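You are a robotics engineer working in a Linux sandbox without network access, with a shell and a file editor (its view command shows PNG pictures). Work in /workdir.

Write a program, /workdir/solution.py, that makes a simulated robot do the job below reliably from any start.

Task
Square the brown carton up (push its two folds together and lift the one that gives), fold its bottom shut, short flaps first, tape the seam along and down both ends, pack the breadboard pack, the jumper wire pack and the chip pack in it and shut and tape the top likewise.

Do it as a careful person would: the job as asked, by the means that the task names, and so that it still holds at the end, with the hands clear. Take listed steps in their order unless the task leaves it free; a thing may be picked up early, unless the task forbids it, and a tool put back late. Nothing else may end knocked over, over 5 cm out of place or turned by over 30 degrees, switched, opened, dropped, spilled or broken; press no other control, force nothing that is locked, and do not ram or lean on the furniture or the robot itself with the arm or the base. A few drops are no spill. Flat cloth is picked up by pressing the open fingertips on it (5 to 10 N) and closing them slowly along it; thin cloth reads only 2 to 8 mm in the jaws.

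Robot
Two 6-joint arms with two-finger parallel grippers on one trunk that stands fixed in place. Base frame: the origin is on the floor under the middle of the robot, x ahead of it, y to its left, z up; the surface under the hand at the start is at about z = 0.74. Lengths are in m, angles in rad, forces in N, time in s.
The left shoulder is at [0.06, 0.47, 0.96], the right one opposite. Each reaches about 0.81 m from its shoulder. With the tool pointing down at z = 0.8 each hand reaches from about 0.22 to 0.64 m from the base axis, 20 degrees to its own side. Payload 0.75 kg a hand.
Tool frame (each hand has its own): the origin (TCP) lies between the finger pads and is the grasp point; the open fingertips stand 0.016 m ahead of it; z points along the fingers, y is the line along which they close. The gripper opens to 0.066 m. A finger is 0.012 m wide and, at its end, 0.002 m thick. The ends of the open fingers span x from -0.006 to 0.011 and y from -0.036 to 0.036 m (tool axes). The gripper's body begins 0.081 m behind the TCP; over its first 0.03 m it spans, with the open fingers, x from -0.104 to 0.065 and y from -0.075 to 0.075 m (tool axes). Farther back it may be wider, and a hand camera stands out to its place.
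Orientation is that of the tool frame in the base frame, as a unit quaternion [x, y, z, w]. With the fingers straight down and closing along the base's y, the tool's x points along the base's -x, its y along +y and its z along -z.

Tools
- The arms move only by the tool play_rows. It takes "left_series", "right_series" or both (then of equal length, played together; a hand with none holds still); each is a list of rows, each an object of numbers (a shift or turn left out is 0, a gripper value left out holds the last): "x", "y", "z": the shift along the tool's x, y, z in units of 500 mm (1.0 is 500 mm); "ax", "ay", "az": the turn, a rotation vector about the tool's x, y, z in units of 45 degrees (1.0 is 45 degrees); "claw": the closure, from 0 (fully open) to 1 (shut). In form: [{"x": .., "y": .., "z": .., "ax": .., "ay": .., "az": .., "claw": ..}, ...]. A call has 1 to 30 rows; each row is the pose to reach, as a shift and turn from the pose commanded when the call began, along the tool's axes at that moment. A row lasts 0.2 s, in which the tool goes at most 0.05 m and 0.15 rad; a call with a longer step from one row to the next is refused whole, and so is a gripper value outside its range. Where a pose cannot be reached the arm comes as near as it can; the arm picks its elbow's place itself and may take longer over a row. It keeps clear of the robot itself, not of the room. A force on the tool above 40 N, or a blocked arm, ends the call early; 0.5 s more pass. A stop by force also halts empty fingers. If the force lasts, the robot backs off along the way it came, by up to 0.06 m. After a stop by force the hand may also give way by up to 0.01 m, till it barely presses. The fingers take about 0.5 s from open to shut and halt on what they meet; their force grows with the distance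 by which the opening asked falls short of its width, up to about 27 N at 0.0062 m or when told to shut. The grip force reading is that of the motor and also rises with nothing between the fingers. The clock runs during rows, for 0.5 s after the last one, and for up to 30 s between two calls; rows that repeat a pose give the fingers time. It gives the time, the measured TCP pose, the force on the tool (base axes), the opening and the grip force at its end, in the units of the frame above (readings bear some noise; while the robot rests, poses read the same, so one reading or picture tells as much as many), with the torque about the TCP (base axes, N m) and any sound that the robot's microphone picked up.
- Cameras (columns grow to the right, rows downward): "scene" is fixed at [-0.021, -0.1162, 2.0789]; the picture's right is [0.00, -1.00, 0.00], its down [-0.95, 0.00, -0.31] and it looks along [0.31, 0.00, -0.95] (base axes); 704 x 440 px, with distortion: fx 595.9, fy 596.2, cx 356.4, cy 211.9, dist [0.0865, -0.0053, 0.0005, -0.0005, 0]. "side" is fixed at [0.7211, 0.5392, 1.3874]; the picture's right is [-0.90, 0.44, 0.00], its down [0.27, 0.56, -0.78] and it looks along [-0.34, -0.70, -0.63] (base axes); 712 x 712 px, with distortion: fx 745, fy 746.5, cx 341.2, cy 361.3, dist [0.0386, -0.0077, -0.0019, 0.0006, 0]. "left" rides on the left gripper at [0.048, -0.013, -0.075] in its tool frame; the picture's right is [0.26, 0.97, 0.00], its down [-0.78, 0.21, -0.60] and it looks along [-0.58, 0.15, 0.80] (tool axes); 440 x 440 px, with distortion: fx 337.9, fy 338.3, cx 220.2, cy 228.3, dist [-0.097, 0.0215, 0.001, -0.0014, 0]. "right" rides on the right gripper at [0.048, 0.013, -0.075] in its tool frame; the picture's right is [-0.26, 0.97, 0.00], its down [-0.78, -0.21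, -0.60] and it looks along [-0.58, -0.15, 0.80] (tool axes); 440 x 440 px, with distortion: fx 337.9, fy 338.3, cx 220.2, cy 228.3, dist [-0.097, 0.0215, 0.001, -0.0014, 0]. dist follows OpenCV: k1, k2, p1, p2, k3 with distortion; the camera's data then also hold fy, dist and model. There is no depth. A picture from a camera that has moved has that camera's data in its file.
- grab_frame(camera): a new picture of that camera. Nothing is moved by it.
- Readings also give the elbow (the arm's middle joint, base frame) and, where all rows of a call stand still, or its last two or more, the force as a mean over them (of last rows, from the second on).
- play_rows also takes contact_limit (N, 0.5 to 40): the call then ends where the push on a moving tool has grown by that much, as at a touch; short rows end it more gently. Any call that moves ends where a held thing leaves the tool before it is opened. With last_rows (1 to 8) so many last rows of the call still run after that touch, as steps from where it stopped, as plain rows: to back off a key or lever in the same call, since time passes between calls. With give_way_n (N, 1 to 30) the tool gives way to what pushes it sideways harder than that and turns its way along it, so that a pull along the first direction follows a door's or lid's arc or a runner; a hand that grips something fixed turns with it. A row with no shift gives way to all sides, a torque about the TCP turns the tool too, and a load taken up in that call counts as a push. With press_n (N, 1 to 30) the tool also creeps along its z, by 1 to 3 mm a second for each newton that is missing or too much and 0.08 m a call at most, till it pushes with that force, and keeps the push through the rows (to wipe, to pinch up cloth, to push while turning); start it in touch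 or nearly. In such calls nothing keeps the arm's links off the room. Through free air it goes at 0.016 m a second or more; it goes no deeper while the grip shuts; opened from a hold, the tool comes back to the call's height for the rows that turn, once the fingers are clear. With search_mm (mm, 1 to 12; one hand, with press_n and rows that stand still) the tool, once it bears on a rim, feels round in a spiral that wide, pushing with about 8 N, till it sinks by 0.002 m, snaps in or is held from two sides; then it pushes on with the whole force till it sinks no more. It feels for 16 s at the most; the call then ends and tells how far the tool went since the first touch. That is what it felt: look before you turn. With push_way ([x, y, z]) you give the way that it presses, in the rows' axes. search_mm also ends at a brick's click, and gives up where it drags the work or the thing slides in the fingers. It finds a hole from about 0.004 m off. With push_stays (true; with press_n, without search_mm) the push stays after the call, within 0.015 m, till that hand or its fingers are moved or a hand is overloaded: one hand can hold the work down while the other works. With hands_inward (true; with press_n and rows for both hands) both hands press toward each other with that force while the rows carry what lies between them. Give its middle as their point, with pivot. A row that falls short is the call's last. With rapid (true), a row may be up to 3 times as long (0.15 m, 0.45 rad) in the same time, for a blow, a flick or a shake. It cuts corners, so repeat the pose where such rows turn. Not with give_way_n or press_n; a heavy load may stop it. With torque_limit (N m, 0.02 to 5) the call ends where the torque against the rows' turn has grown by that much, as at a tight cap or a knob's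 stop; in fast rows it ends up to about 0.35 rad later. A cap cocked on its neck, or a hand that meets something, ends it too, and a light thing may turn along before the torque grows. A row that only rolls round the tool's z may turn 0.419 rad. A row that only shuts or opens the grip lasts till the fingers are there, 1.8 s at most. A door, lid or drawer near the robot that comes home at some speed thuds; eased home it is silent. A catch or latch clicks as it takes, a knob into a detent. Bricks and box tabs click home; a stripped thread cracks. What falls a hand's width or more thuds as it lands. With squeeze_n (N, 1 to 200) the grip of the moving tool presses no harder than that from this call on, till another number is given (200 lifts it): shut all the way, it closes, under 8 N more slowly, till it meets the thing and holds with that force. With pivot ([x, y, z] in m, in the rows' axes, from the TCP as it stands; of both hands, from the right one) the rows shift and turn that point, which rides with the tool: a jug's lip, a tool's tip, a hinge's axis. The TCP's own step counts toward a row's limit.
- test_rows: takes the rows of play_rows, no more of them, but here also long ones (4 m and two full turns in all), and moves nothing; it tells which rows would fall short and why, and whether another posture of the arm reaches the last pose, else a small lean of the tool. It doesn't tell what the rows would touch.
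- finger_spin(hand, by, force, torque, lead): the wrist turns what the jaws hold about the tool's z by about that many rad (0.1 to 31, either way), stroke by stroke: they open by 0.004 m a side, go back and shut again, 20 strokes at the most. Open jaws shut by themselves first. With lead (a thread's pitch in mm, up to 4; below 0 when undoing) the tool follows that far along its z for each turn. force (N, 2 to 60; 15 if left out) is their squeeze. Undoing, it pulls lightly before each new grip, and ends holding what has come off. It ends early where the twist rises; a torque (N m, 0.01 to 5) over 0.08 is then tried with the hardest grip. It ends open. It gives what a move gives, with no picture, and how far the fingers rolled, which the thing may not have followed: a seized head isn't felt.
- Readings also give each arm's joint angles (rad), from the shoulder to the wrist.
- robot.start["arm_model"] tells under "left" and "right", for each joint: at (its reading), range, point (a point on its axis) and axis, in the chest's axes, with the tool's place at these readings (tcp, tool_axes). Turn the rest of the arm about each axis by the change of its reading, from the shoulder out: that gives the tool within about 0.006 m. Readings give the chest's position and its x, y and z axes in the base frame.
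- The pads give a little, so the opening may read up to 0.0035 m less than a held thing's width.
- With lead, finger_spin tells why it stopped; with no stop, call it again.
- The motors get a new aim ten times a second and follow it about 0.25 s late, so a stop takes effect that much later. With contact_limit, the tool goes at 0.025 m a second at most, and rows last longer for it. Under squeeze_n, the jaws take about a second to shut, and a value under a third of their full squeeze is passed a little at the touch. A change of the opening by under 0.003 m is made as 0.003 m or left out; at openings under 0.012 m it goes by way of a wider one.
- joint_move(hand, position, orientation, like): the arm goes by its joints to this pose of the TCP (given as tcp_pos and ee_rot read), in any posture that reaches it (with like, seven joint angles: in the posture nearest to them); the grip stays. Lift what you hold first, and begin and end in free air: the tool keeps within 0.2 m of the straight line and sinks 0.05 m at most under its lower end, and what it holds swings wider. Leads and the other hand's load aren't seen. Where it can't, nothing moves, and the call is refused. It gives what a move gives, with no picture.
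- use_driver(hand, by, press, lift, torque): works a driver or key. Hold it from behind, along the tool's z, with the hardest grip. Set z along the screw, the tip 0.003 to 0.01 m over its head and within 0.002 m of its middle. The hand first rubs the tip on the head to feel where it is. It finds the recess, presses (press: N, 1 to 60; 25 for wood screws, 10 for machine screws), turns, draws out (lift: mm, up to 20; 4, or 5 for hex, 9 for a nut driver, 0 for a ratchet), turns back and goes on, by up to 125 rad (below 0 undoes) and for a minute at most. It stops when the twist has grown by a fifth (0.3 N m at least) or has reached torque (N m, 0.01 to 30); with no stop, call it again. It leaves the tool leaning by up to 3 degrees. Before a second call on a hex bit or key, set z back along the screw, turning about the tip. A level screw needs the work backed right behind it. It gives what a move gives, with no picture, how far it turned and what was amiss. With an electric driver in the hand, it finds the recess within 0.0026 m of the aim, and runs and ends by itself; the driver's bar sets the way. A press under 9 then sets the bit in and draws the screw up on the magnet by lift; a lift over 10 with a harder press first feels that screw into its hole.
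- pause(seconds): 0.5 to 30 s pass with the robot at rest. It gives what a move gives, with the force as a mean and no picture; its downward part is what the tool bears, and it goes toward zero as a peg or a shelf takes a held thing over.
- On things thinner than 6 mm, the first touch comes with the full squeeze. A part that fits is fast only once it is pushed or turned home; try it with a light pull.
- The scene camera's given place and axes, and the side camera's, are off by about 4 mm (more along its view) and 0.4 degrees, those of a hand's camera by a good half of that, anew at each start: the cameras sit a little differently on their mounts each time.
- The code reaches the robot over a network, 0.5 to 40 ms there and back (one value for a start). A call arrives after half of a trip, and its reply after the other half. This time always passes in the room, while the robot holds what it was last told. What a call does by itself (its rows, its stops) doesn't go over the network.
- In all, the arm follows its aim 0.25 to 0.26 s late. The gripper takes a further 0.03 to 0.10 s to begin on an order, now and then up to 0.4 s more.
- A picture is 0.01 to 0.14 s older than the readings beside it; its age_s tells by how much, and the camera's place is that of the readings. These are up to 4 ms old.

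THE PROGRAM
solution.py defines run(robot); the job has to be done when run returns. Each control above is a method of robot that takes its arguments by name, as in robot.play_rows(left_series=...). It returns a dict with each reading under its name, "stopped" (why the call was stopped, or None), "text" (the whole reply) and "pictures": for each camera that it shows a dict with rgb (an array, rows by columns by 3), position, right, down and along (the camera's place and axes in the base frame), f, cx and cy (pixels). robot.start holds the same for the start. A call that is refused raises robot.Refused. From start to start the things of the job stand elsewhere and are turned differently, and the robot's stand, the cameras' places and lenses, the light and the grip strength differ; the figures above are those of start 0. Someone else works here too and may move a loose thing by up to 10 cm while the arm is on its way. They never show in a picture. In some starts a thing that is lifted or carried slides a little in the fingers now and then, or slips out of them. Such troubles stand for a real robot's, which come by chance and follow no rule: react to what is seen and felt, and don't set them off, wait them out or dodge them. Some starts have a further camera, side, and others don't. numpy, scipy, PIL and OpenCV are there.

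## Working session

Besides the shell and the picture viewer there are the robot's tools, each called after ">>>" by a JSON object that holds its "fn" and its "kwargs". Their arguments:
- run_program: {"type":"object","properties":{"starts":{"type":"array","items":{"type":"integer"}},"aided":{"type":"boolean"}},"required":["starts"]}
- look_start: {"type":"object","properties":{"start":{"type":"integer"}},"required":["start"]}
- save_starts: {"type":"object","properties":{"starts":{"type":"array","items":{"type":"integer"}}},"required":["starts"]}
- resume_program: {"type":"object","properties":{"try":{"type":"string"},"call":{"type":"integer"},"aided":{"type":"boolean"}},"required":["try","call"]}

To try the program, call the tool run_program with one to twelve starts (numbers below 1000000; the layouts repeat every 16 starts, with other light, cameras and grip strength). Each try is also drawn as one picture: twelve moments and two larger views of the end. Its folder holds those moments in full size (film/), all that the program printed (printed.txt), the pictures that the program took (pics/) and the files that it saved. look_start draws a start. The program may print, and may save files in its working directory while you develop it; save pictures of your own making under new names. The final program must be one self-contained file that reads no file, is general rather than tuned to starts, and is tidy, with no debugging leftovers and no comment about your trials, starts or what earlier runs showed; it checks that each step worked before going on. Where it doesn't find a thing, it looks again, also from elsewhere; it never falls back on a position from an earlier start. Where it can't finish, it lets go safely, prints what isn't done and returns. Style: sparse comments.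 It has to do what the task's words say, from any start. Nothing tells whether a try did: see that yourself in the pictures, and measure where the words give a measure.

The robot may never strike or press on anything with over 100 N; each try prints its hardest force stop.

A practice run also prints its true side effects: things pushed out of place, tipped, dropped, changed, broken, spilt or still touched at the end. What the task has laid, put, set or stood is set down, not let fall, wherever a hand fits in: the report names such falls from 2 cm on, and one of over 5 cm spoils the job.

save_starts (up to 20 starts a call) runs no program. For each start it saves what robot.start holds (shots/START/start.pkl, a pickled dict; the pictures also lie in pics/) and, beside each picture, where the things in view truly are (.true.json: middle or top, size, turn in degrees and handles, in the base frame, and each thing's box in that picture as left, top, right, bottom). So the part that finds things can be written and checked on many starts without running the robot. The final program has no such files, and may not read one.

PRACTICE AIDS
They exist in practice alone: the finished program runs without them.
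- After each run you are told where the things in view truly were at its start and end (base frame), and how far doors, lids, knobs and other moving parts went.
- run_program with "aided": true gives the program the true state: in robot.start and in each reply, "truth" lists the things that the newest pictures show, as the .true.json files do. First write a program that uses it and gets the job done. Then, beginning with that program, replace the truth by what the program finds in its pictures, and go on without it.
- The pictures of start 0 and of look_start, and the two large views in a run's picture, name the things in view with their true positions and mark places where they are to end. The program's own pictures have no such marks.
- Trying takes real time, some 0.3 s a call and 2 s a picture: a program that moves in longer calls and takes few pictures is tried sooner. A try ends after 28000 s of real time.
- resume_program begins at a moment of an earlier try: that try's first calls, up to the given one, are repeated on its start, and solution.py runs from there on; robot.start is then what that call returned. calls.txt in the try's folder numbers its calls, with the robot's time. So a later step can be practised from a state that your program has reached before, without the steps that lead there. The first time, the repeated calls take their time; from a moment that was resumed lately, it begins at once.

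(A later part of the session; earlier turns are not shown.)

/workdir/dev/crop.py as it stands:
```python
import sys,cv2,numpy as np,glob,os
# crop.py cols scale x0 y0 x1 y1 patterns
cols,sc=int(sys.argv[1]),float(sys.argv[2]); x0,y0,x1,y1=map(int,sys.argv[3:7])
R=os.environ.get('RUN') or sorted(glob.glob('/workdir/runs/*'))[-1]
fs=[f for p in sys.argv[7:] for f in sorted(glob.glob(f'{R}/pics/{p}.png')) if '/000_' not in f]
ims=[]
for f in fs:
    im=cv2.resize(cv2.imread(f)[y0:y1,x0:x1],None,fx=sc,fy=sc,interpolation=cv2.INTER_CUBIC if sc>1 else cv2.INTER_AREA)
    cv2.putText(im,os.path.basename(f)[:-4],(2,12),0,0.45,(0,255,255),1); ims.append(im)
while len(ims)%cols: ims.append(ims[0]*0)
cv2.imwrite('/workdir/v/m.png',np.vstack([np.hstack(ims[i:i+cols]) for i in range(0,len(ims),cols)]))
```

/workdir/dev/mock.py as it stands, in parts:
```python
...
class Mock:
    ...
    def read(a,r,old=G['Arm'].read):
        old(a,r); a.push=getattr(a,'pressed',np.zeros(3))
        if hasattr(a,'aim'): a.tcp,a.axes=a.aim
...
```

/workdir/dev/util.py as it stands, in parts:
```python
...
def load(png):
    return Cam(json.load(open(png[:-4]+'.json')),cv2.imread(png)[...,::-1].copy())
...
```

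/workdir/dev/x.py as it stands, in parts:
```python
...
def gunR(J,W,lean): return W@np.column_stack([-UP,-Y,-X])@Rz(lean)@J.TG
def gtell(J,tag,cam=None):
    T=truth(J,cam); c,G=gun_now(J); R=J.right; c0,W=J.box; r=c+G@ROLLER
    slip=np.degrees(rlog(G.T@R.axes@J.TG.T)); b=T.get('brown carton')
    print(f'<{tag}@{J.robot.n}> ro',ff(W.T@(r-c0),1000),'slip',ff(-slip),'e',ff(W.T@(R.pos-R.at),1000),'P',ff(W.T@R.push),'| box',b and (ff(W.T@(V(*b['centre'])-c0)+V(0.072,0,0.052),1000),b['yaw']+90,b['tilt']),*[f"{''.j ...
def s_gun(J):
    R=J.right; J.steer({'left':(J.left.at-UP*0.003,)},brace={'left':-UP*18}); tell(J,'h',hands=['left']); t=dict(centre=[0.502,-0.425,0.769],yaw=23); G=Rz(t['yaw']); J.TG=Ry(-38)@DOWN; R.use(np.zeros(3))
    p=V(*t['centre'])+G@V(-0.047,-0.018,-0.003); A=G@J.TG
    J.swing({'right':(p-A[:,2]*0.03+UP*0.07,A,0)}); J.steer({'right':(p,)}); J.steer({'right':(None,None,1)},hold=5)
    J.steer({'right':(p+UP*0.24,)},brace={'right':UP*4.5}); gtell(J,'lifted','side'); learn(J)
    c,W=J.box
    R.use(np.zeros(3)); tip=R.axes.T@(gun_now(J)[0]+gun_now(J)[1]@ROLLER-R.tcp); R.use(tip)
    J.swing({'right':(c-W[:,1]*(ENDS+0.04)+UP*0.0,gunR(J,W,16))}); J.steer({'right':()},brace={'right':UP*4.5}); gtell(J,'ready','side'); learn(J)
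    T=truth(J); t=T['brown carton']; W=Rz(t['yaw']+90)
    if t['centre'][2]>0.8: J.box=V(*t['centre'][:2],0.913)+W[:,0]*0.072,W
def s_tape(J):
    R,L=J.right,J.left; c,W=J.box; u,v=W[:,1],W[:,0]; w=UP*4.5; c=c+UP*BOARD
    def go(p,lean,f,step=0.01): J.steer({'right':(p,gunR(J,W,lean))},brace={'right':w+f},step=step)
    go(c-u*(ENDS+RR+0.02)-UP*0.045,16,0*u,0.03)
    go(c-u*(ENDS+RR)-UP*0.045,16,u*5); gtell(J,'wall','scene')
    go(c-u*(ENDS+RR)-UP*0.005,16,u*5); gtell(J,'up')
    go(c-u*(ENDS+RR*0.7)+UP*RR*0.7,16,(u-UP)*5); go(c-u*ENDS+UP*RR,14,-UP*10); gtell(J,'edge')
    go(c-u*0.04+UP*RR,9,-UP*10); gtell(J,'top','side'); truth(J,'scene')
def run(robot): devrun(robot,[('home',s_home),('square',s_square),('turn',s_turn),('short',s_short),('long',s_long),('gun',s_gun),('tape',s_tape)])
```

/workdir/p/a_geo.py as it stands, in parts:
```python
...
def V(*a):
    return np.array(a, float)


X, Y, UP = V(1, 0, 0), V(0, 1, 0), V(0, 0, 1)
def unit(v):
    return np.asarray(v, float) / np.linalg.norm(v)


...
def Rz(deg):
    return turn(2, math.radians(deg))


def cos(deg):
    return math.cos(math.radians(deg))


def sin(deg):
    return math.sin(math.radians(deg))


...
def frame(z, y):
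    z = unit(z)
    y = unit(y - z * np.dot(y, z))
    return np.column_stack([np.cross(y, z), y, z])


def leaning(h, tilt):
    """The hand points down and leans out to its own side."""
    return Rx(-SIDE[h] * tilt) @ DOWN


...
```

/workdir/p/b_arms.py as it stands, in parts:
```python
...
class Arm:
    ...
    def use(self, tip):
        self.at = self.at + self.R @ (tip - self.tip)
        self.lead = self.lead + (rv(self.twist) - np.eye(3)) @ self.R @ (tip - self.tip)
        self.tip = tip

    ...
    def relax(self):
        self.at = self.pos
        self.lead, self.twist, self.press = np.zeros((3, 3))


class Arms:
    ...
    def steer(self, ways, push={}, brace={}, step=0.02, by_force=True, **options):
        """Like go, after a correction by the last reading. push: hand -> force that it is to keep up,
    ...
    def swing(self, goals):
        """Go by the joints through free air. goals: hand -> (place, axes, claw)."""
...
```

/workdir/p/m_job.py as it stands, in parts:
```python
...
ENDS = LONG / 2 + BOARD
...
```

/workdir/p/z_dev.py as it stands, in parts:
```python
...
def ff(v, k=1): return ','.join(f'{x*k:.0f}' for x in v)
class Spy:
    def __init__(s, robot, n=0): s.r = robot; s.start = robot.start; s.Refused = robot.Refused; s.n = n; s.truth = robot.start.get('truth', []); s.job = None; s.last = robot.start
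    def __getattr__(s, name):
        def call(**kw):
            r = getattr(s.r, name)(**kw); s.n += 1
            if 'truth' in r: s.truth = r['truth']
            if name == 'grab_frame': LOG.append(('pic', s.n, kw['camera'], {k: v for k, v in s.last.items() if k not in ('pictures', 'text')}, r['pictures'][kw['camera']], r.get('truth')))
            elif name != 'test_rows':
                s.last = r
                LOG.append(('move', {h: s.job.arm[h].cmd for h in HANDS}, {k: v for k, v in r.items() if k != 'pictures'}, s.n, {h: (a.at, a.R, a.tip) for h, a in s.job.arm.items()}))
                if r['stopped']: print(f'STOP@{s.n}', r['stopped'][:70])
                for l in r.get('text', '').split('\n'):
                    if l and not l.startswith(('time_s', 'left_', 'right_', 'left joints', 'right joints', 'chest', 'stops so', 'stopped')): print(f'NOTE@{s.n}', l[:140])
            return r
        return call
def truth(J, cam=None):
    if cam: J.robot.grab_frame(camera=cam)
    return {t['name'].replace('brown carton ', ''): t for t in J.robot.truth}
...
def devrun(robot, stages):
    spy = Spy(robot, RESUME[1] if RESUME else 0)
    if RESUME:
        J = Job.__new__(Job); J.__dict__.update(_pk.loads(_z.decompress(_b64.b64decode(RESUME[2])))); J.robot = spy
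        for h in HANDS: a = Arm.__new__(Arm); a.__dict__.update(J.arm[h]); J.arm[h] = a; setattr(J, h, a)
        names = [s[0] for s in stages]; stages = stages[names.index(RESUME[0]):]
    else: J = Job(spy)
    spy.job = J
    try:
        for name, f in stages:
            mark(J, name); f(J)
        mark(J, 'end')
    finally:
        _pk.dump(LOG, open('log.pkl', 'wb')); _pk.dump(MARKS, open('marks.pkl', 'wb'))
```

View /workdir/v/m.png

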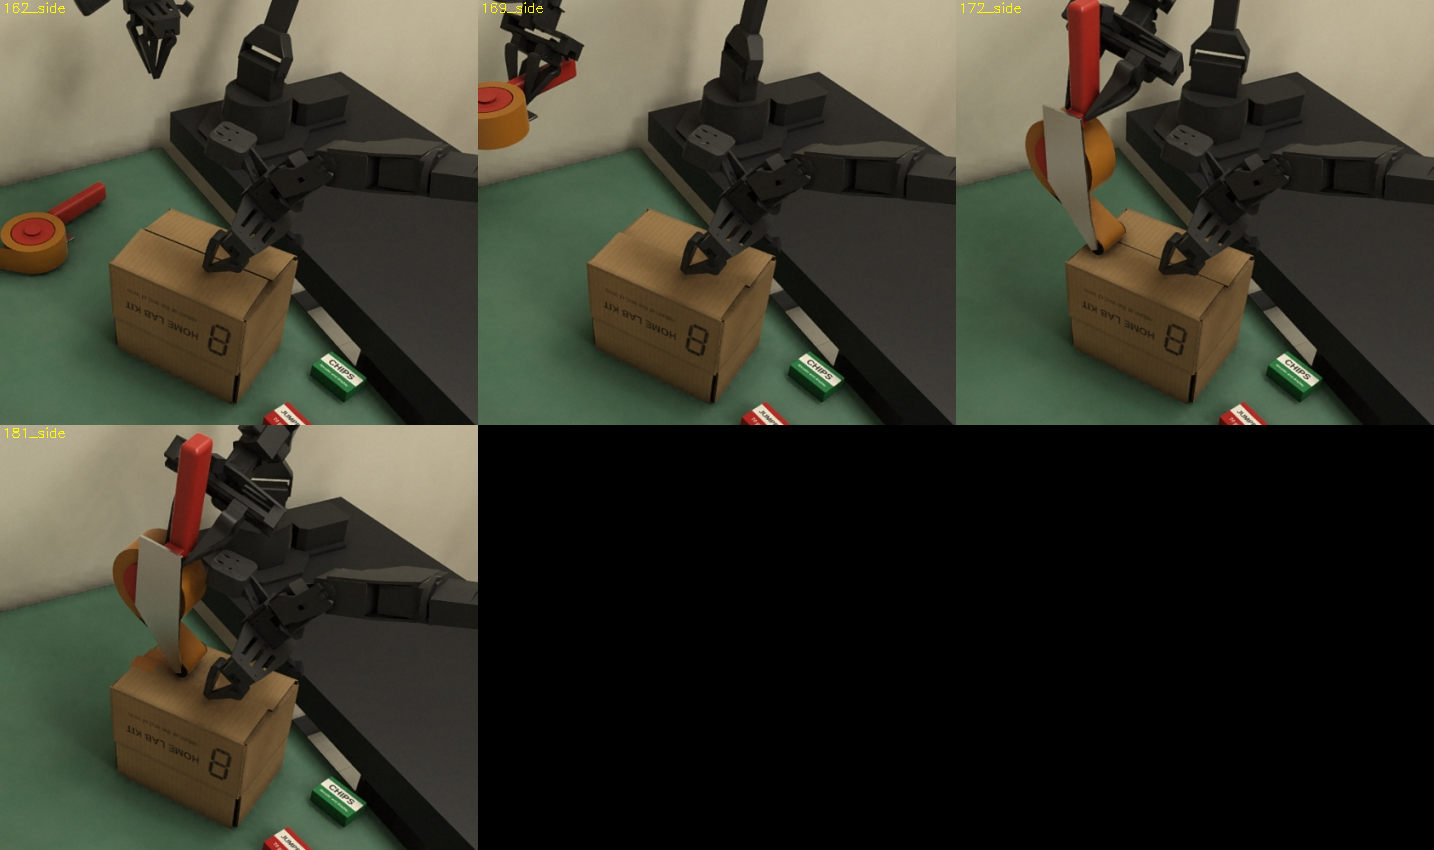

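```bash
cd /workdir; python3 - <<'E'
import cv2,numpy as np
R='runs/043_start6/pics/'
a=cv2.imread(R+'172_side.png')[130:380,230:480]; b=cv2.imread(R+'181_side.png')[130:380,230:480]
c=cv2.imread(R+'182_scene.png')[130:380,260:510]
cv2.imwrite('v/m.png',np.hstack([cv2.resize(x,None,fx=2.4,fy=2.4,interpolation=cv2.INTER_CUBIC) for x in (a,b,c)]))
E
python3 - <<'E'
import pickle
L=pickle.load(open('/workdir/runs/043_start6/log.pkl','rb'))
for e in L:
    if e[0]=='move' and e[3]==141: print({k:v for k,v in e[2].items() if k not in('truth',) and not k.startswith(('left','right'))})
print([t for t in L[-1][5] if 'gun' in t['name'] or 'tape' in t['name']],[t['name'] for t in L[-2][5]])
E
```

```text
{'stopped': None, 'text': "time_s: 189.5\nleft_tcp_pos: [0.3445, -0.092, 0.9379]\nleft_ee_rot: [0.426, 0.84, -0.148, 0.301]\nleft_contact_force: [-0.2, -2.7, 22.0]\nleft_torque: [-0.41, 0.62, 0.05]\nleft_width: 0.0658\nleft_grip_force: 0.1\nleft_joint angles: [1.147, 0.597, 0.0, 1.251, -0.234, 0.637, 0.347]\nleft_elbow: [0.15, 0.2721, 1.175]\nright_tcp_pos: [0.4381, -0.1775, 1.1095]\nright_ee_rot: [0.823, 0.334, 0.459, -0.024]\nright_contact_force: [1.3, 1.9, 10.0]\nright_torque: [0.79, 0.32, 0.0]\nright_width: 0.0252\nright_grip_force: 24.2\nright_joint angles: [0.77, -0.12, 0.0, 1.826, -0.517, 0.567, -2.833]\nright_elbow: [0.0769, -0.4541, 1.265]\nright joints allow a turn about the tool's z of: [5.934, 0.0]\nchest position: [-0.0004, 0.0, 0.9598]\nchest axes: [[1.0, 0.0, 0.0004], [0.0, 1.0, -0.0001], [-0.0004, 0.0001, 1.0]]\nheard: rip\nstops so far: 1, the hardest at 47 N", 'time_s': 189.5, 'chest position': [-0.0004, 0.0, 0.9598], 'chest axes': [[1.0, 0.0, 0.0004], [0.0, 1.0, -0.0001], [-0.0004, 0.0001, 1.0]], 'heard': 'rip', 'stops so far': '1, the hardest at 47 N'}
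[{'name': 'red tape gun', 'centre': [0.402, -0.146, 1.078], 'size': [0.307, 0.125, 0.058], 'yaw': -90.0, 'tilt': 84, 'foot_top_z': [0.914, 1.242], 'handles': [[0.393, -0.114, 1.167]]}] ['brown carton', 'breadboard pack', 'brown carton inside', 'jumper wire pack', 'chip pack', 'brown carton front bottom flap', 'brown carton left bottom flap', 'red tape gun', 'brown carton back bottom flap', 'brown carton right bottom flap', 'brown carton left wall', 'brown carton back wall', 'brown carton front top flap', 'brown carton left top flap', 'brown carton back top flap', 'brown carton right top flap']
```

View /workdir/v/m.png

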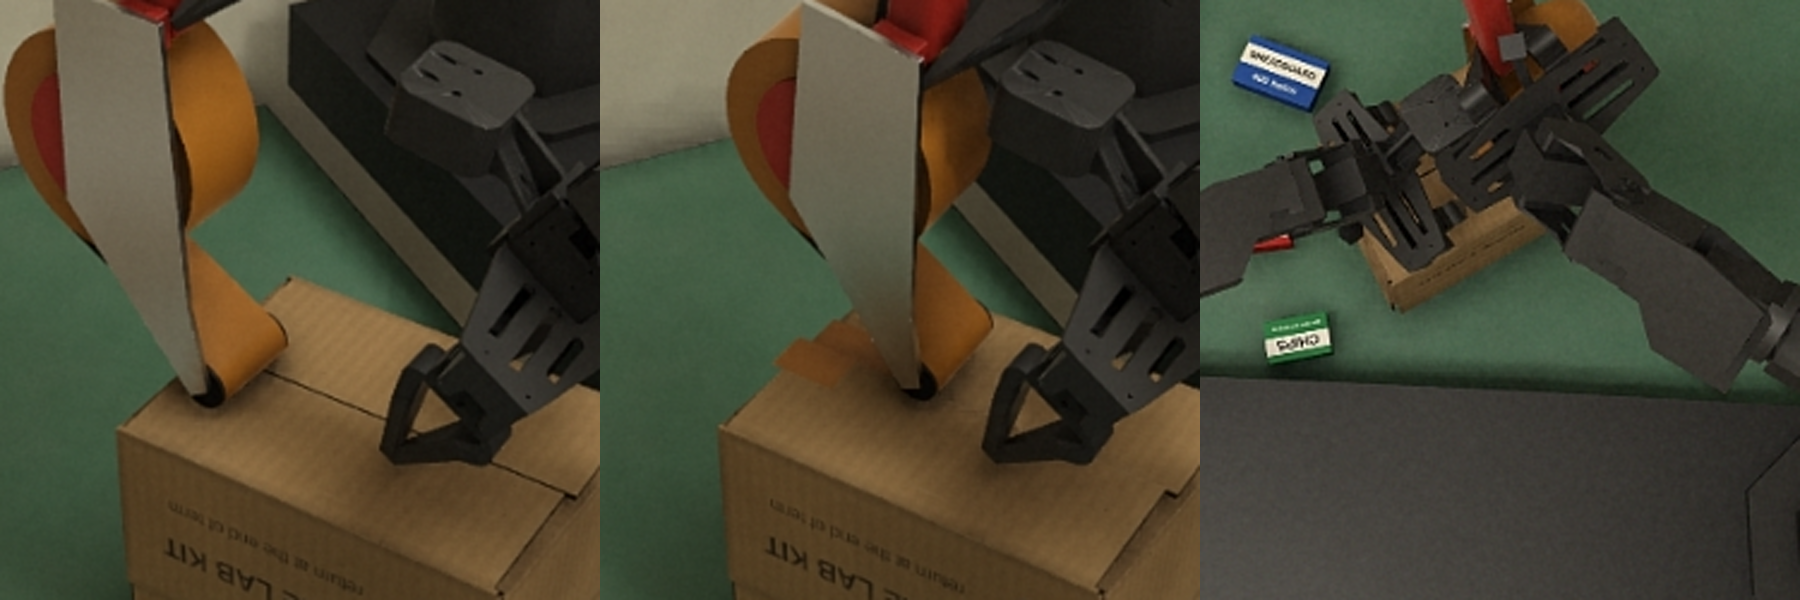

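```bash
cd /workdir
python3 - <<'E'
s=open('dev/x.py').read()
i=s.index("    c,W=J.box\n    R.use(np.zeros(3))")
s=s[:i]+'''    T=truth(J); t=T['brown carton']; W=Rz(t['yaw']+90)
    if t['centre'][2]>0.8: J.box=V(*t['centre'][:2],0.913)+W[:,0]*0.072,W
    c,W=J.box
    J.swing({'right':(c-W[:,1]*(ENDS+0.05)+UP*0.09,gunR(J,W,18))}); J.steer({'right':(c-W[:,1]*(ENDS+0.04)-UP*0.04,gunR(J,W,16))},brace={'right':UP*4.5}); gtell(J,'ready','side')
def mover(J):
    c,W=J.box; u=W[:,1]; c=c+UP*0.002
    def go(uu,z,lean,fu=0,fz=0,step=0.008,tag=None,cam=None):
        J.steer({'right':(c+u*uu+UP*z,gunR(J,W,lean))},brace={'right':UP*(4.5+fz)+u*fu},step=step); gtell(J,tag or f'{uu*1000:.0f},{z*1000:.0f},{lean}',cam)
    return go
E=ENDS+RR
def s_tape(J):
    go=mover(J)
    go(-E-0.01,-0.04,16); go(-E+0.003,-0.04,16,2); go(-E+0.003,-0.02,16,2); go(-E+0.003,-0.003,16,2)
    go(-E+0.006,0.008,15,2,-3); go(-ENDS+0.003,RR,14,1,-8); go(-0.045,RR,12,2,-10,cam='side'); truth(J,'scene')
EYE={'left':(V(0.048,-0.013,-0.075),unit(V(-0.58,0.15,0.8))),'right':(V(0.048,0.013,-0.075),unit(V(-0.58,-0.15,0.8)))}
def look(h,target,az,down,dist):
    d=V(cos(az)*cos(down),sin(az)*cos(down),-sin(down)); R=frame(d,V(-sin(az),cos(az),0))@frame(EYE[h][1],V(0,1,0)).T
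    return (target-d*dist-R@EYE[h][0],R)
def s_on(J):
    go=mover(J); L=J.left; c,W=J.box; u=W[:,1]
    L.relax(); J.go({'left':[(L.at+UP*0.02,),(L.at+UP*0.08+u*0.05,)]},0.015); gtell(J,'let','side')
    L.use(np.zeros(3)); J.swing({'left':(V(0.42,0.25,1.0),leaning('left',30))})
    go(0.03,RR,12,2,-10); go(0.085,RR,14,2,-10,cam='side')
def s_end(J):
    go=mover(J)
    go(0.09,RR,30,1,-6); go(0.10,RR,42,1,-4); go(ENDS+0.008,0.008,45,0,-3,cam='side'); go(E-0.002,-0.005,45,-1,-2);  go(E-0.002,-0.025,45,-1,-2); go(E-0.002,-0.04,45,-1,-2,cam='side')
def s_cut(J):
    go=mover(J)
    go(E-0.002,-0.04,35,-1,-2); go(E,-0.04,25,-1,-2); go(E+0.002,-0.04,15,-1,-2,cam='side'); go(E+0.004,-0.045,5,-1,-2); go(E+0.04,-0.05,15,0,0,cam='side')
def run(robot): devrun(robot,[('home',s_home),('square',s_square),('turn',s_turn),('short',s_short),('long',s_long),('gun',s_gun),('tape',s_tape),('on',s_on),('far',s_end),('cut',s_cut)])
'''
s=s.replace("""print(f'<{tag}@{J.robot.n}> ro',ff(W.T@(r-c0),1000),'slip',ff(-slip),'e',ff(W.T@(R.pos-R.at),1000),'P',ff(W.T@R.push),'| box',b and (ff(W.T@(V(*b['centre'])-c0)+V(0.072,0,0.052),1000),b['yaw']+90,b['tilt']),""","""print(f'<{tag}@{J.robot.n}> ro',ff(W.T@(r-c0),1000),'slip',ff(-slip),'e',ff(W.T@(R.pos-R.at),1000),'P',ff(W.T@R.push),f'w{R.width*1000:.0f} | box',*(b and (ff(W.T@(V(*b['centre'])-c0)+V(0.072,0,0.052),1000),int(b['yaw']+90),b['tilt']) or ()),""")
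open('dev/x.py','w').write(s)
s=open('p/z_dev.py').read()
s=s.replace("'left joints', 'right joints',","'left joints', 'right joints', 'heard: rip',")
s=s.replace("                if r['stopped']:","                if r.get('heard') == 'rip': print('~', end='')\n                if r['stopped']:")
open('p/z_dev.py','w').write(s)
E
./mk dev/x.py 42 gun; python3 dev/mock.py 6 | tail -3 | cut -c1-400
```

```text
resume 042_start6 133
mock ok, t=52
singular: 11r:0.02
```

>>> {"fn": "resume_program", "kwargs": {"try": "042_start6", "call": 133, "aided": true}}

```text
start 6: the program ran to its end; ended at 227 s after 40 calls; force stops 0; side effects: kit carton is still touched; kit gun is still touched; picture: runs/044_start6/film.png
truly, at the start (base frame, m): brown carton middle [0.311, -0.117, 0.742], turned -91.0 degrees; breadboard pack middle [0.513, 0.094, 0.75], turned -108.0 degrees; brown carton inside top [0.267, -0.116, 0.813], turned -91.0 degrees; jumper wire pack middle [0.334, 0.111, 0.753], turned 100.0 degrees; chip pack middle [0.224, 0.051, 0.752], turned 103.0 degrees; brown carton back wall middle [0.308, -0.257, 0.751], turned to 178.0 degrees (shut 90.0, open 0.0); brown carton back top flap middle [0.395, -0.259, 0.751], turned to 0.0 degrees (shut 90.0, open 0.0); brown carton back bottom flap middle [0.222, -0.255, 0.751], turned to 0.0 degrees (shut 90.0, open 0.0); brown carton front top flap middle [0.398, -0.119, 0.742], turned to 0.0 degrees (shut 90.0, open 0.0); brown carton left wall middle [0.312, -0.087, 0.748], turned to 2.0 degrees (shut 90.0, open 0.0); brown carton left top flap middle [0.394, -0.089, 0.748], turned to 0.0 degrees (shut 90.0, open 0.0); brown carton front bottom flap middle [0.225, -0.115, 0.742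], turned to 0.0 degrees (shut 90.0, open 0.0); brown carton left bottom flap middle [0.23, -0.085, 0.748], turned to 0.0 degrees (shut 90.0, open 0.0); red tape gun middle [0.502, -0.425, 0.769], turned 23.0 degrees; red meter lead middle [0.57, 0.408, 0.806]; black meter lead middle [0.577, 0.406, 0.806]
truly, at the end (base frame, m): brown carton middle [0.224, 0.061, 0.885], turned -56.0 degrees; breadboard pack middle [0.513, 0.094, 0.75], turned -108.0 degrees; jumper wire pack middle [0.314, 0.238, 0.753], turned 76.0 degrees; red tape gun middle [0.326, 0.002, 1.022], turned -65.0 degrees; brown carton right bottom flap middle [0.314, 0.058, 0.948], turned to 86.8 degrees (shut 90.0, open 0.0); brown carton front bottom flap middle [0.239, 0.093, 0.955], turned to 52.4 degrees (shut 90.0, open 0.0); brown carton back bottom flap middle [0.313, 0.141, 0.954], turned to 49.8 degrees (shut 90.0, open 0.0); brown carton right wall middle [0.339, 0.018, 0.91], turned to 89.8 degrees (shut 90.0, open 0.0); brown carton back wall middle [0.345, 0.14, 0.882], turned to 90.2 degrees (shut 90.0, open 0.0); brown carton left bottom flap middle [0.243, 0.165, 0.914], turned to 87.1 degrees (shut 90.0, open 0.0); brown carton right top flap middle [0.349, 0.0, 0.83], turned to -0.0 degrees (shut 90.0, open 0.0); brown carton back top flap middle [0.354, 0.119, 0.799], turned to 2.1 degrees (shut 90.0, open 0.0); brown carton front top flap middle [0.234, 0.041, 0.802], turned to -1.1 degrees (shut 90.0, open 0.0); red meter lead middle [0.57, 0.408, 0.806]; black meter lead middle [0.577, 0.406, 0.806]; red meter probe middle [0.596, 0.41, 0.806], turned -90.0 degrees
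truly, parts that move: brown carton back wall turns from 90 (shut) to 0 (open) degrees: 178 at the start, 90.2 to 178 on the way, 90.2 at the end; brown carton back top flap turns from 90 (shut) to 0 (open) degrees: 0 at the start, 0 to 2.6 on the way, 2.1 at the end; brown carton back bottom flap turns from 90 (shut) to 0 (open) degrees: 0 at the start, 0 to 87.2 on the way, 49.8 at the end; brown carton front top flap turns from 90 (shut) to 0 (open) degrees: 0 at the start, -1.8 to 0 on the way, -1.1 at the end; brown carton left wall turns from 90 (shut) to 0 (open) degrees: 2 at the start, 2 to 89.8 on the way, 89.8 at the end; brown carton left top flap turns from 90 (shut) to 0 (open) degrees: 0 at the start, 0 to 1.9 on the way, 1.8 at the end; brown carton front bottom flap turns from 90 (shut) to 0 (open) degrees: 0 at the start, 0 to 90.3 on the way, 52.4 at the end; brown carton left bottom flap turns from 90 (shut) to 0 (open) degrees: 0 at the start, 0 to 90 on the way, 87.1 at the end
<h@134> bbf=87 btf=3 fbf=90 lbf=90 lw=88 rbf=90 | 311,-131,861 y-58 t90 | L 324,-119,926 e -0,-1,-1 P 2,-0,-25 
<lifted@139> ro 25,-437,88 slip 1,1,-1 e 1,1,-2 P -1,-0,6 w22 | box 8,-3,-0 32 90 fbf=90 bbf=87
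<ready@143> ro -2,-142,-36 slip 0,-1,-0 e 1,-0,5 P -0,-0,2 w22 | box 1,1,-0 32 90 fbf=90 bbf=87
<-126,-40,16@144> ro -1,-126,-39 slip 1,-0,-0 e -0,-1,-1 P 2,2,4 w22 | box 1,1,-0 32 90 fbf=90 bbf=87
<-113,-40,16@145> ro -2,-117,-38 slip 0,-1,-1 e -0,-6,0 P 3,4,5 w22 | box 1,1,-0 32 90 fbf=90 bbf=87
<-113,-20,16@146> ro -2,-119,-21 slip -0,-0,0 e -1,-5,-3 P -1,3,6 w22 | box 1,1,-0 32 90 fbf=90 bbf=87
~<-113,-3,16@147> ro 0,-118,-4 slip 1,-0,1 e 0,-2,-3 P -0,4,6 w22 | box 1,1,-0 32 90 fbf=90 bbf=87
<-110,8,15@148> ro -1,-112,5 slip 0,-0,1 e -1,1,-4 P -1,4,4 w22 | box 1,1,-0 32 90 fbf=90 bbf=87
<-101,12,14@149> ro -0,-112,5 slip 3,2,1 e -7,-8,-8 P 3,4,5 w22 | box 1,1,-0 32 90 fbf=90 bbf=87
~<-45,12,12@151> ro -16,-113,7 slip -7,-3,13 e -4,-25,-15 P 3,9,3 w26 | box 1,1,-0 32 90 fbf=90 bbf=87
~<let@154> ro 1,-32,-7 slip 1,3,2 e -6,20,-15 P 1,2,5 w22 | box -5,93,-0 28 90 bbf=51 fbf=53
NOTE@156 heard: thud, thud
<30,12,12@156> ro -2,33,-10 slip 0,3,2 e -9,9,-18 P 3,3,5 w22 | box -3,148,1 33 90 bbf=51 fbf=53
<85,12,14@158> ro -1,82,-9 slip -0,3,2 e -8,5,-18 P 3,5,6 w22 | box 24,196,10 33 90 bbf=50 fbf=52
<90,12,30@159> ro 5,84,-0 slip 0,3,2 e -1,3,-11 P 3,5,5 w22 | box 24,197,10 32 90 fbf=52 bbf=50
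<100,12,42@160> ro 7,87,8 slip 1,2,2 e 2,-5,-5 P 4,7,4 w22 | box 25,198,13 33 90 fbf=52 bbf=50
<112,8,45@162> ro 11,87,14 slip 1,2,2 e 5,-15,3 P 4,9,2 w22 | box 26,198,14 34 90 fbf=52 bbf=50
<114,-5,45@163> ro 3,80,3 slip 0,1,4 e 3,-22,2 P -4,-2,-0 w23 | box 23,197,8 32 90 fbf=52 bbf=50
<114,-25,45@164> ro -9,69,-9 slip -1,-3,7 e 5,-24,2 P -1,2,1 w24 | box 18,195,1 29 90 fbf=52 bbf=50
<114,-40,45@166> ro -8,64,-14 slip -2,-4,9 e 8,-23,6 P -4,-3,-5 w25 | box 18,195,-0 29 90 fbf=58 bbf=50
<114,-40,35@167> ro -11,63,-21 slip -1,-5,10 e 6,-21,3 P -4,-1,-4 w25 | box 18,195,-0 28 90 fbf=57 bbf=50
<116,-40,25@168> ro -13,62,-31 slip -2,-5,10 e 5,-21,-2 P -3,-0,-1 w25 | box 18,195,-0 28 90 bbf=50 fbf=59
<118,-40,15@170> ro -13,66,-42 slip -3,-5,10 e 6,-18,-6 P -3,-0,0 w25 | box 18,195,-0 28 90 bbf=50 fbf=56
<120,-45,5@171> ro -13,74,-56 slip -1,-4,9 e 3,-14,-8 P -2,1,2 w25 | box 18,195,1 28 90 bbf=50 fbf=53
<156,-50,15@173> ro 2,88,-39 slip -3,-4,10 e 18,-35,8 P 2,9,0 w25 | box 28,210,24 34 91 fbf=52 bbf=50
```

```bash
cd /workdir; ls runs/044_start6/pics | grep png | tr '\n' ' '; python3 dev/crop.py 4 0.72 150 0 712 600 '1[7-9]?_side' '2*_side'
```

```text
163_side.png 170_side.png 174_side.png 183_side.png 184_scene.png 186_side.png 190_side.png 195_side.png 199_side.png 203_side.png 207_side.png 
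```

View /workdir/v/m.png

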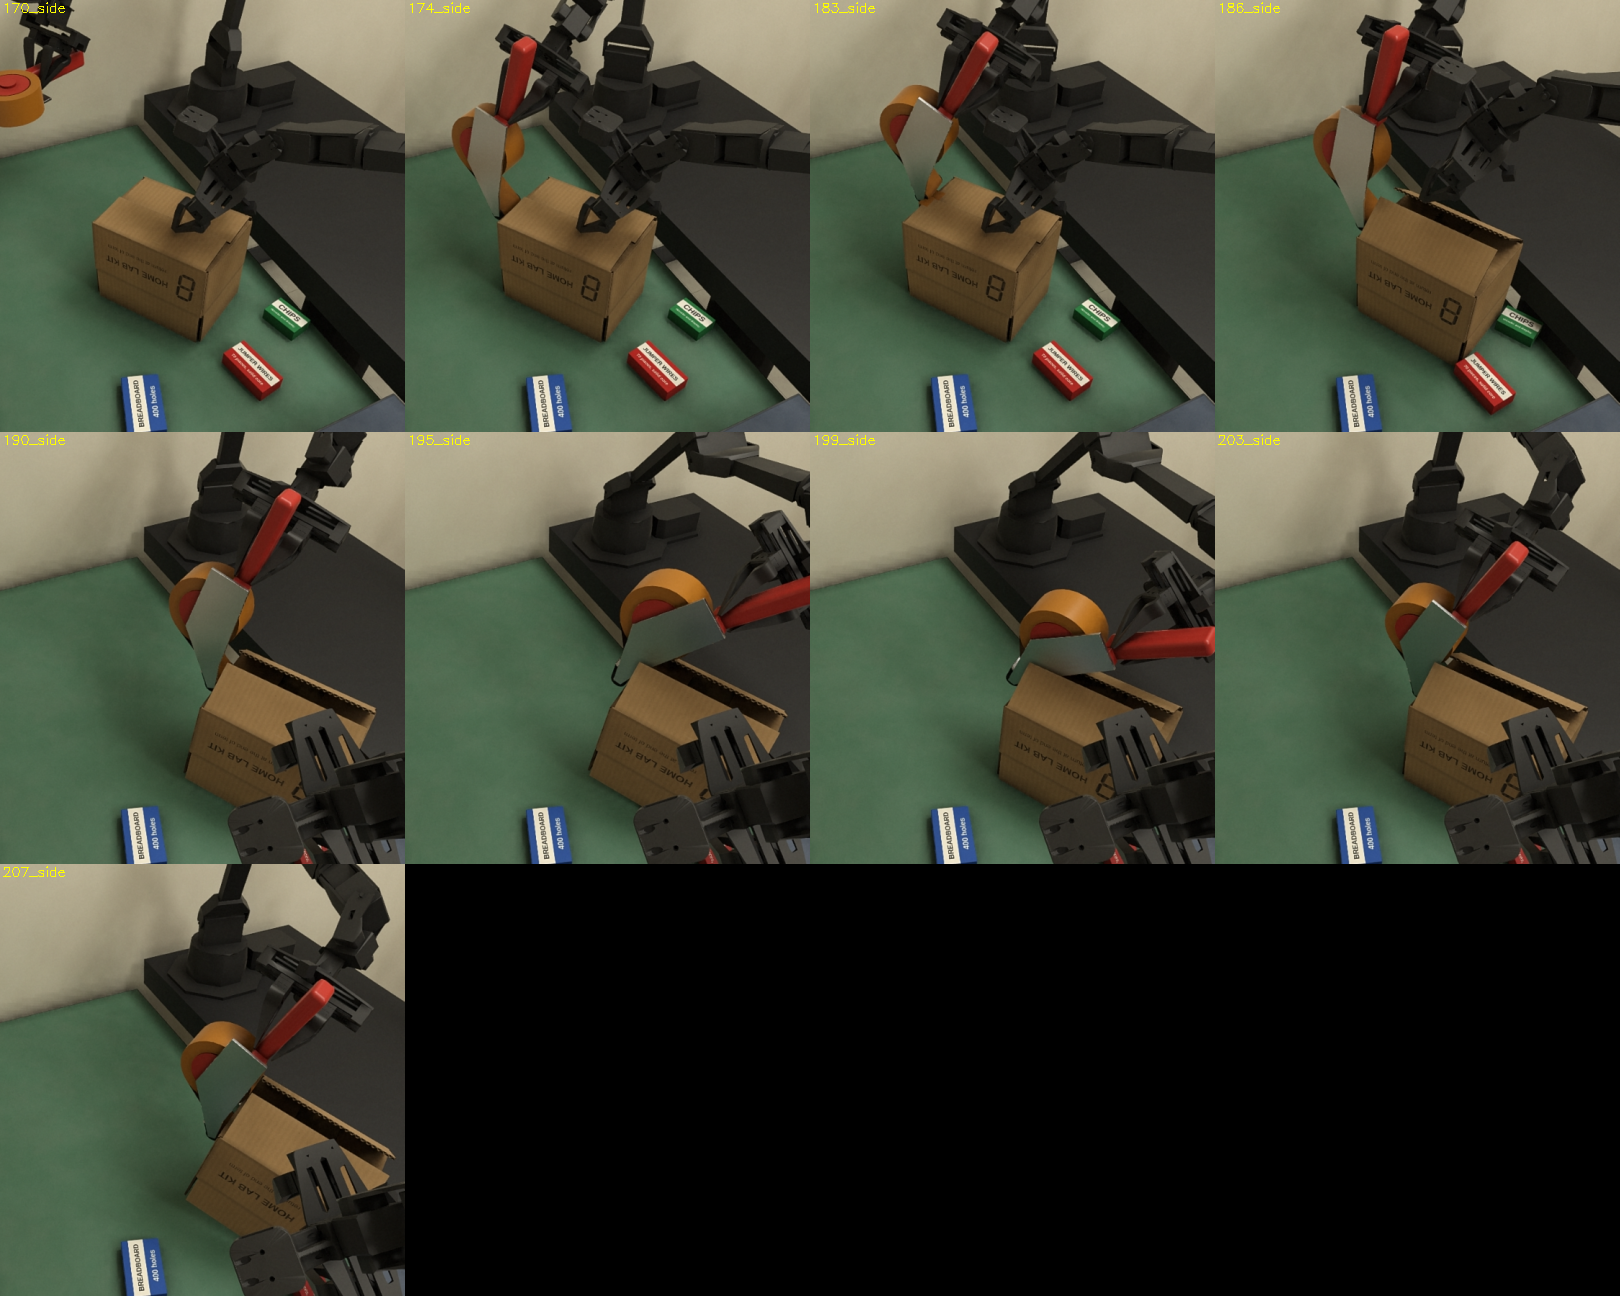

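```bash
cd /workdir; python3 - <<'E'
s=open('dev/x.py').read()
s=s.replace("""    go(-E+0.006,0.008,15,2,-3); go(-ENDS+0.003,RR,14,1,-8); go(-0.045,RR,12,2,-10,cam='side'); truth(J,'scene')""","""    go(-E+0.003,0.022,16,1,2); go(-ENDS+0.008,0.022,16,2,1,cam='side'); go(-ENDS+0.01,RR,16,2,-6); go(-0.07,RR,18,2,-8); go(-0.045,RR,18,2,-8,cam='side')""")
s=s.replace("""gtell(J,tag or f'{uu*1000:.0f},{z*1000:.0f},{lean}',cam)""","""gtell(J,tag or f'{uu*1000:.0f},{z*1000:.0f},{lean}',cam)
        b=truth(J).get('brown carton')
        if b and b['centre'][2]>0.8 and np.linalg.norm(V(*b['centre'])+W[:,0]*0.072-c+UP*0.054)>0.04: truth(J,'side'); raise Done""")
s=s.replace("go(0.03,RR,12,2,-10); go(0.085,RR,14,2,-10,cam='side')","go(-0.01,RR,24,2,-10); go(0.03,RR,26,2,-10); go(0.08,RR,26,2,-10,cam='side')")
open('dev/x.py','w').write(s)
s=open('p/z_dev.py').read()
s=s.replace("class Spy:","class Done(Exception): pass\nclass Spy:").replace("    finally:","    except Done: print('gave up')\n    finally:")
open('p/z_dev.py','w').write(s)
E
./mk dev/x.py 44 tape; python3 dev/mock.py 6 | tail -3 | cut -c1-400
```

```text
resume 044_start6 143
mock ok, t=35
```

>>> {"fn": "resume_program", "kwargs": {"try": "044_start6", "call": 143, "aided": true}}

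```text
start 6: the program ran to its end; ended at 229 s after 33 calls; force stops 0; side effects: kit gun is still touched; picture: runs/045_start6/film.png
truly, at the start (base frame, m): brown carton middle [0.311, -0.117, 0.742], turned -91.0 degrees; breadboard pack middle [0.513, 0.094, 0.75], turned -108.0 degrees; brown carton inside top [0.267, -0.116, 0.813], turned -91.0 degrees; jumper wire pack middle [0.334, 0.111, 0.753], turned 100.0 degrees; chip pack middle [0.224, 0.051, 0.752], turned 103.0 degrees; brown carton back wall middle [0.308, -0.257, 0.751], turned to 178.0 degrees (shut 90.0, open 0.0); brown carton back top flap middle [0.395, -0.259, 0.751], turned to 0.0 degrees (shut 90.0, open 0.0); brown carton back bottom flap middle [0.222, -0.255, 0.751], turned to 0.0 degrees (shut 90.0, open 0.0); brown carton front top flap middle [0.398, -0.119, 0.742], turned to 0.0 degrees (shut 90.0, open 0.0); brown carton left wall middle [0.312, -0.087, 0.748], turned to 2.0 degrees (shut 90.0, open 0.0); brown carton left top flap middle [0.394, -0.089, 0.748], turned to 0.0 degrees (shut 90.0, open 0.0); brown carton front bottom flap middle [0.225, -0.115, 0.742], turned to 0.0 degrees (shut 90.0, open 0.0); brown carton left bottom flap middle [0.23, -0.085, 0.748], turned to 0.0 degrees (shut 90.0, open 0.0); red tape gun middle [0.502, -0.425, 0.769], turned 23.0 degrees; red meter lead middle [0.57, 0.408, 0.806]; black meter lead middle [0.577, 0.406, 0.806]
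truly, at the end (base frame, m): brown carton middle [0.32, -0.15, 0.861], turned -57.0 degrees; breadboard pack middle [0.513, 0.094, 0.75], turned -108.0 degrees; brown carton inside top [0.381, -0.112, 0.906], turned -57.0 degrees; jumper wire pack middle [0.334, 0.111, 0.753], turned 100.0 degrees; chip pack middle [0.224, 0.051, 0.752], turned 103.0 degrees; red tape gun middle [0.292, 0.03, 1.02], turned -59.0 degrees; brown carton left bottom flap middle [0.346, -0.059, 0.908], turned to 89.9 degrees (shut 90.0, open 0.0); brown carton left wall middle [0.328, -0.028, 0.861], turned to 87.9 degrees (shut 90.0, open 0.0); brown carton front bottom flap middle [0.35, -0.131, 0.912], turned to 90.2 degrees (shut 90.0, open 0.0); brown carton back bottom flap middle [0.414, -0.097, 0.912], turned to 90.3 degrees (shut 90.0, open 0.0); brown carton back wall middle [0.444, -0.077, 0.861], turned to 92.1 degrees (shut 90.0, open 0.0); red meter lead middle [0.57, 0.408, 0.806]; brown carton left top flap middle [0.328, -0.028, 0.779], turned to 0.0 degrees (shut 90.0, open 0.0); black meter lead middle [0.577, 0.406, 0.806]; brown carton right bottom flap middle [0.419, -0.169, 0.908], turned to 89.9 degrees (shut 90.0, open 0.0); red meter probe middle [0.596, 0.41, 0.806], turned -90.0 degrees
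truly, parts that move: brown carton back wall turns from 90 (shut) to 0 (open) degrees: 178 at the start, 92 to 178 on the way, 92.1 at the end; brown carton back top flap turns from 90 (shut) to 0 (open) degrees: 0 at the start, 0 to 2.6 on the way, 1.5 at the end; brown carton back bottom flap turns from 90 (shut) to 0 (open) degrees: 0 at the start, 0 to 90.4 on the way, 90.3 at the end; brown carton front top flap turns from 90 (shut) to 0 (open) degrees: 0 at the start, -1.8 to 0 on the way, -0.7 at the end; brown carton left wall turns from 90 (shut) to 0 (open) degrees: 2 at the start, 2 to 88 on the way, 87.9 at the end; brown carton left top flap turns from 90 (shut) to 0 (open) degrees: 0 at the start, 0 to 0 on the way, 0 at the end; brown carton front bottom flap turns from 90 (shut) to 0 (open) degrees: 0 at the start, 0 to 90.3 on the way, 90.2 at the end; brown carton left bottom flap turns from 90 (shut) to 0 (open) degrees: 0 at the start, 0 to 90 on the way, 89.9 at the end
<-126,-40,16@144> ro -1,-126,-39 slip 1,-0,-1 e 0,-1,-0 P 3,1,5 w22 | box 1,1,-0 32 90 fbf=90 bbf=87
<-113,-40,16@145> ro -3,-118,-38 slip -1,-1,-0 e -0,-6,0 P 2,4,5 w22 | box 1,1,-0 32 90 fbf=90 bbf=87
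<-113,-20,16@146> ro -2,-117,-22 slip 0,-1,-0 e 0,-5,-3 P 0,4,6 w22 | box 1,1,-0 32 90 fbf=90 bbf=87
<-113,-3,16@147> ro -3,-118,-4 slip -0,-1,0 e 0,-3,-2 P -0,4,6 w22 | box 1,1,-0 32 90 fbf=90 bbf=87
~<-113,22,16@148> ro -1,-97,25 slip 1,-1,-1 e 2,13,2 P -0,0,6 w22 | box 1,1,-0 32 90 fbf=90 bbf=87
<-96,22,16@150> ro -2,-82,23 slip 1,-1,-1 e -1,11,1 P 3,1,6 w22 | box 1,1,-0 32 90 fbf=90 bbf=87
~<-94,12,16@151> ro -3,-79,13 slip 1,-2,-1 e 2,11,-1 P -0,-1,-9 w22 | box 0,-0,-0 32 90 fbf=90 bbf=90
<-70,12,18@152> ro -2,-65,13 slip 1,-1,-1 e 3,1,-1 P 1,2,-6 w22 | box 0,-0,-0 32 90 fbf=90 bbf=90
~<-45,12,18@154> ro -3,-42,12 slip 1,-1,-1 e 0,-0,-1 P 2,3,-6 w22 | box 0,-0,-0 32 90 fbf=90 bbf=90
STOP@155 stopped in row 8 (left hand): the arm was blocked (hand on something o
<let@156> ro -4,-34,13 slip -1,-1,-0 e 1,10,-0 P -0,-0,-0 w22 | box -1,1,-0 32 90 fbf=90 bbf=90
~<-10,12,24@158> ro -4,-5,13 slip -0,-1,-1 e 0,3,-0 P 1,3,-2 w22 | box -2,1,-0 32 90 bbf=90 fbf=90
~<30,12,26@159> ro -3,35,13 slip 0,-1,-1 e 1,2,-0 P 2,2,-3 w22 | box -2,1,-0 32 90 fbf=90 bbf=90
~<80,12,26@161> ro -4,82,13 slip -0,-1,-0 e 0,2,-0 P 2,4,-4 w22 | box -2,1,-0 32 90 fbf=90 bbf=90
~<90,12,30@162> ro -4,89,13 slip 0,-1,-0 e -0,-2,-0 P 3,3,2 w22 | box -2,1,-0 32 90 fbf=90 bbf=90
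<100,12,42@163> ro -5,104,12 slip 2,-1,-0 e -2,2,-1 P 4,4,4 w22 | box -2,1,-0 32 90 fbf=90 bbf=90
<112,8,45@165> ro -2,110,5 slip 0,-1,-1 e 2,-6,-1 P 3,5,6 w22 | box -1,-0,-0 32 90 fbf=90 bbf=90
<114,-5,45@166> ro -3,107,-1 slip 1,-1,-1 e 2,-8,4 P 0,-2,4 w22 | box -2,-5,-0 32 90 fbf=90 bbf=90
<114,-25,45@167> ro -3,113,-28 slip 0,-1,-1 e 1,-5,-2 P -4,-5,3 w22 | box -2,-6,-0 32 90 fbf=90 bbf=90
<114,-40,45@169> ro -5,116,-46 slip 0,-1,-1 e 0,-1,-5 P -4,-7,4 w22 | box -2,-6,-0 32 90 fbf=90 bbf=90
<114,-40,35@170> ro -2,115,-42 slip 1,-1,-1 e 2,-4,-1 P -4,-5,4 w22 | box -2,-6,-0 32 90 fbf=90 bbf=90
<116,-40,25@171> ro -3,117,-40 slip 0,-1,-1 e 1,-2,-0 P -4,-4,3 w22 | box -2,-6,-0 32 90 fbf=90 bbf=90
<118,-40,15@173> ro -4,121,-39 slip 0,-1,-1 e 1,-1,0 P -4,-4,3 w22 | box -2,-6,-0 32 90 fbf=90 bbf=90
<120,-45,5@174> ro -4,125,-41 slip -1,-1,-1 e 1,2,3 P -3,-5,3 w22 | box -2,-20,-0 33 90 fbf=90 bbf=90
NOTE@175 heard: snap
<156,-50,15@176> ro -2,166,-41 slip 1,-1,-1 e 1,5,7 P 3,2,4 w22 | box -2,-20,-0 33 90 fbf=90 bbf=90
```

```bash
cd /workdir; ls runs/045_start6/pics | grep png | tr '\n' ' '; python3 dev/crop.py 3 1.3 230 120 600 450 '18[1-9]_side' '19*_side' '2*_side'
```

```text
175_side.png 183_side.png 187_side.png 190_side.png 195_side.png 200_side.png 204_side.png 208_side.png 212_side.png 
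```

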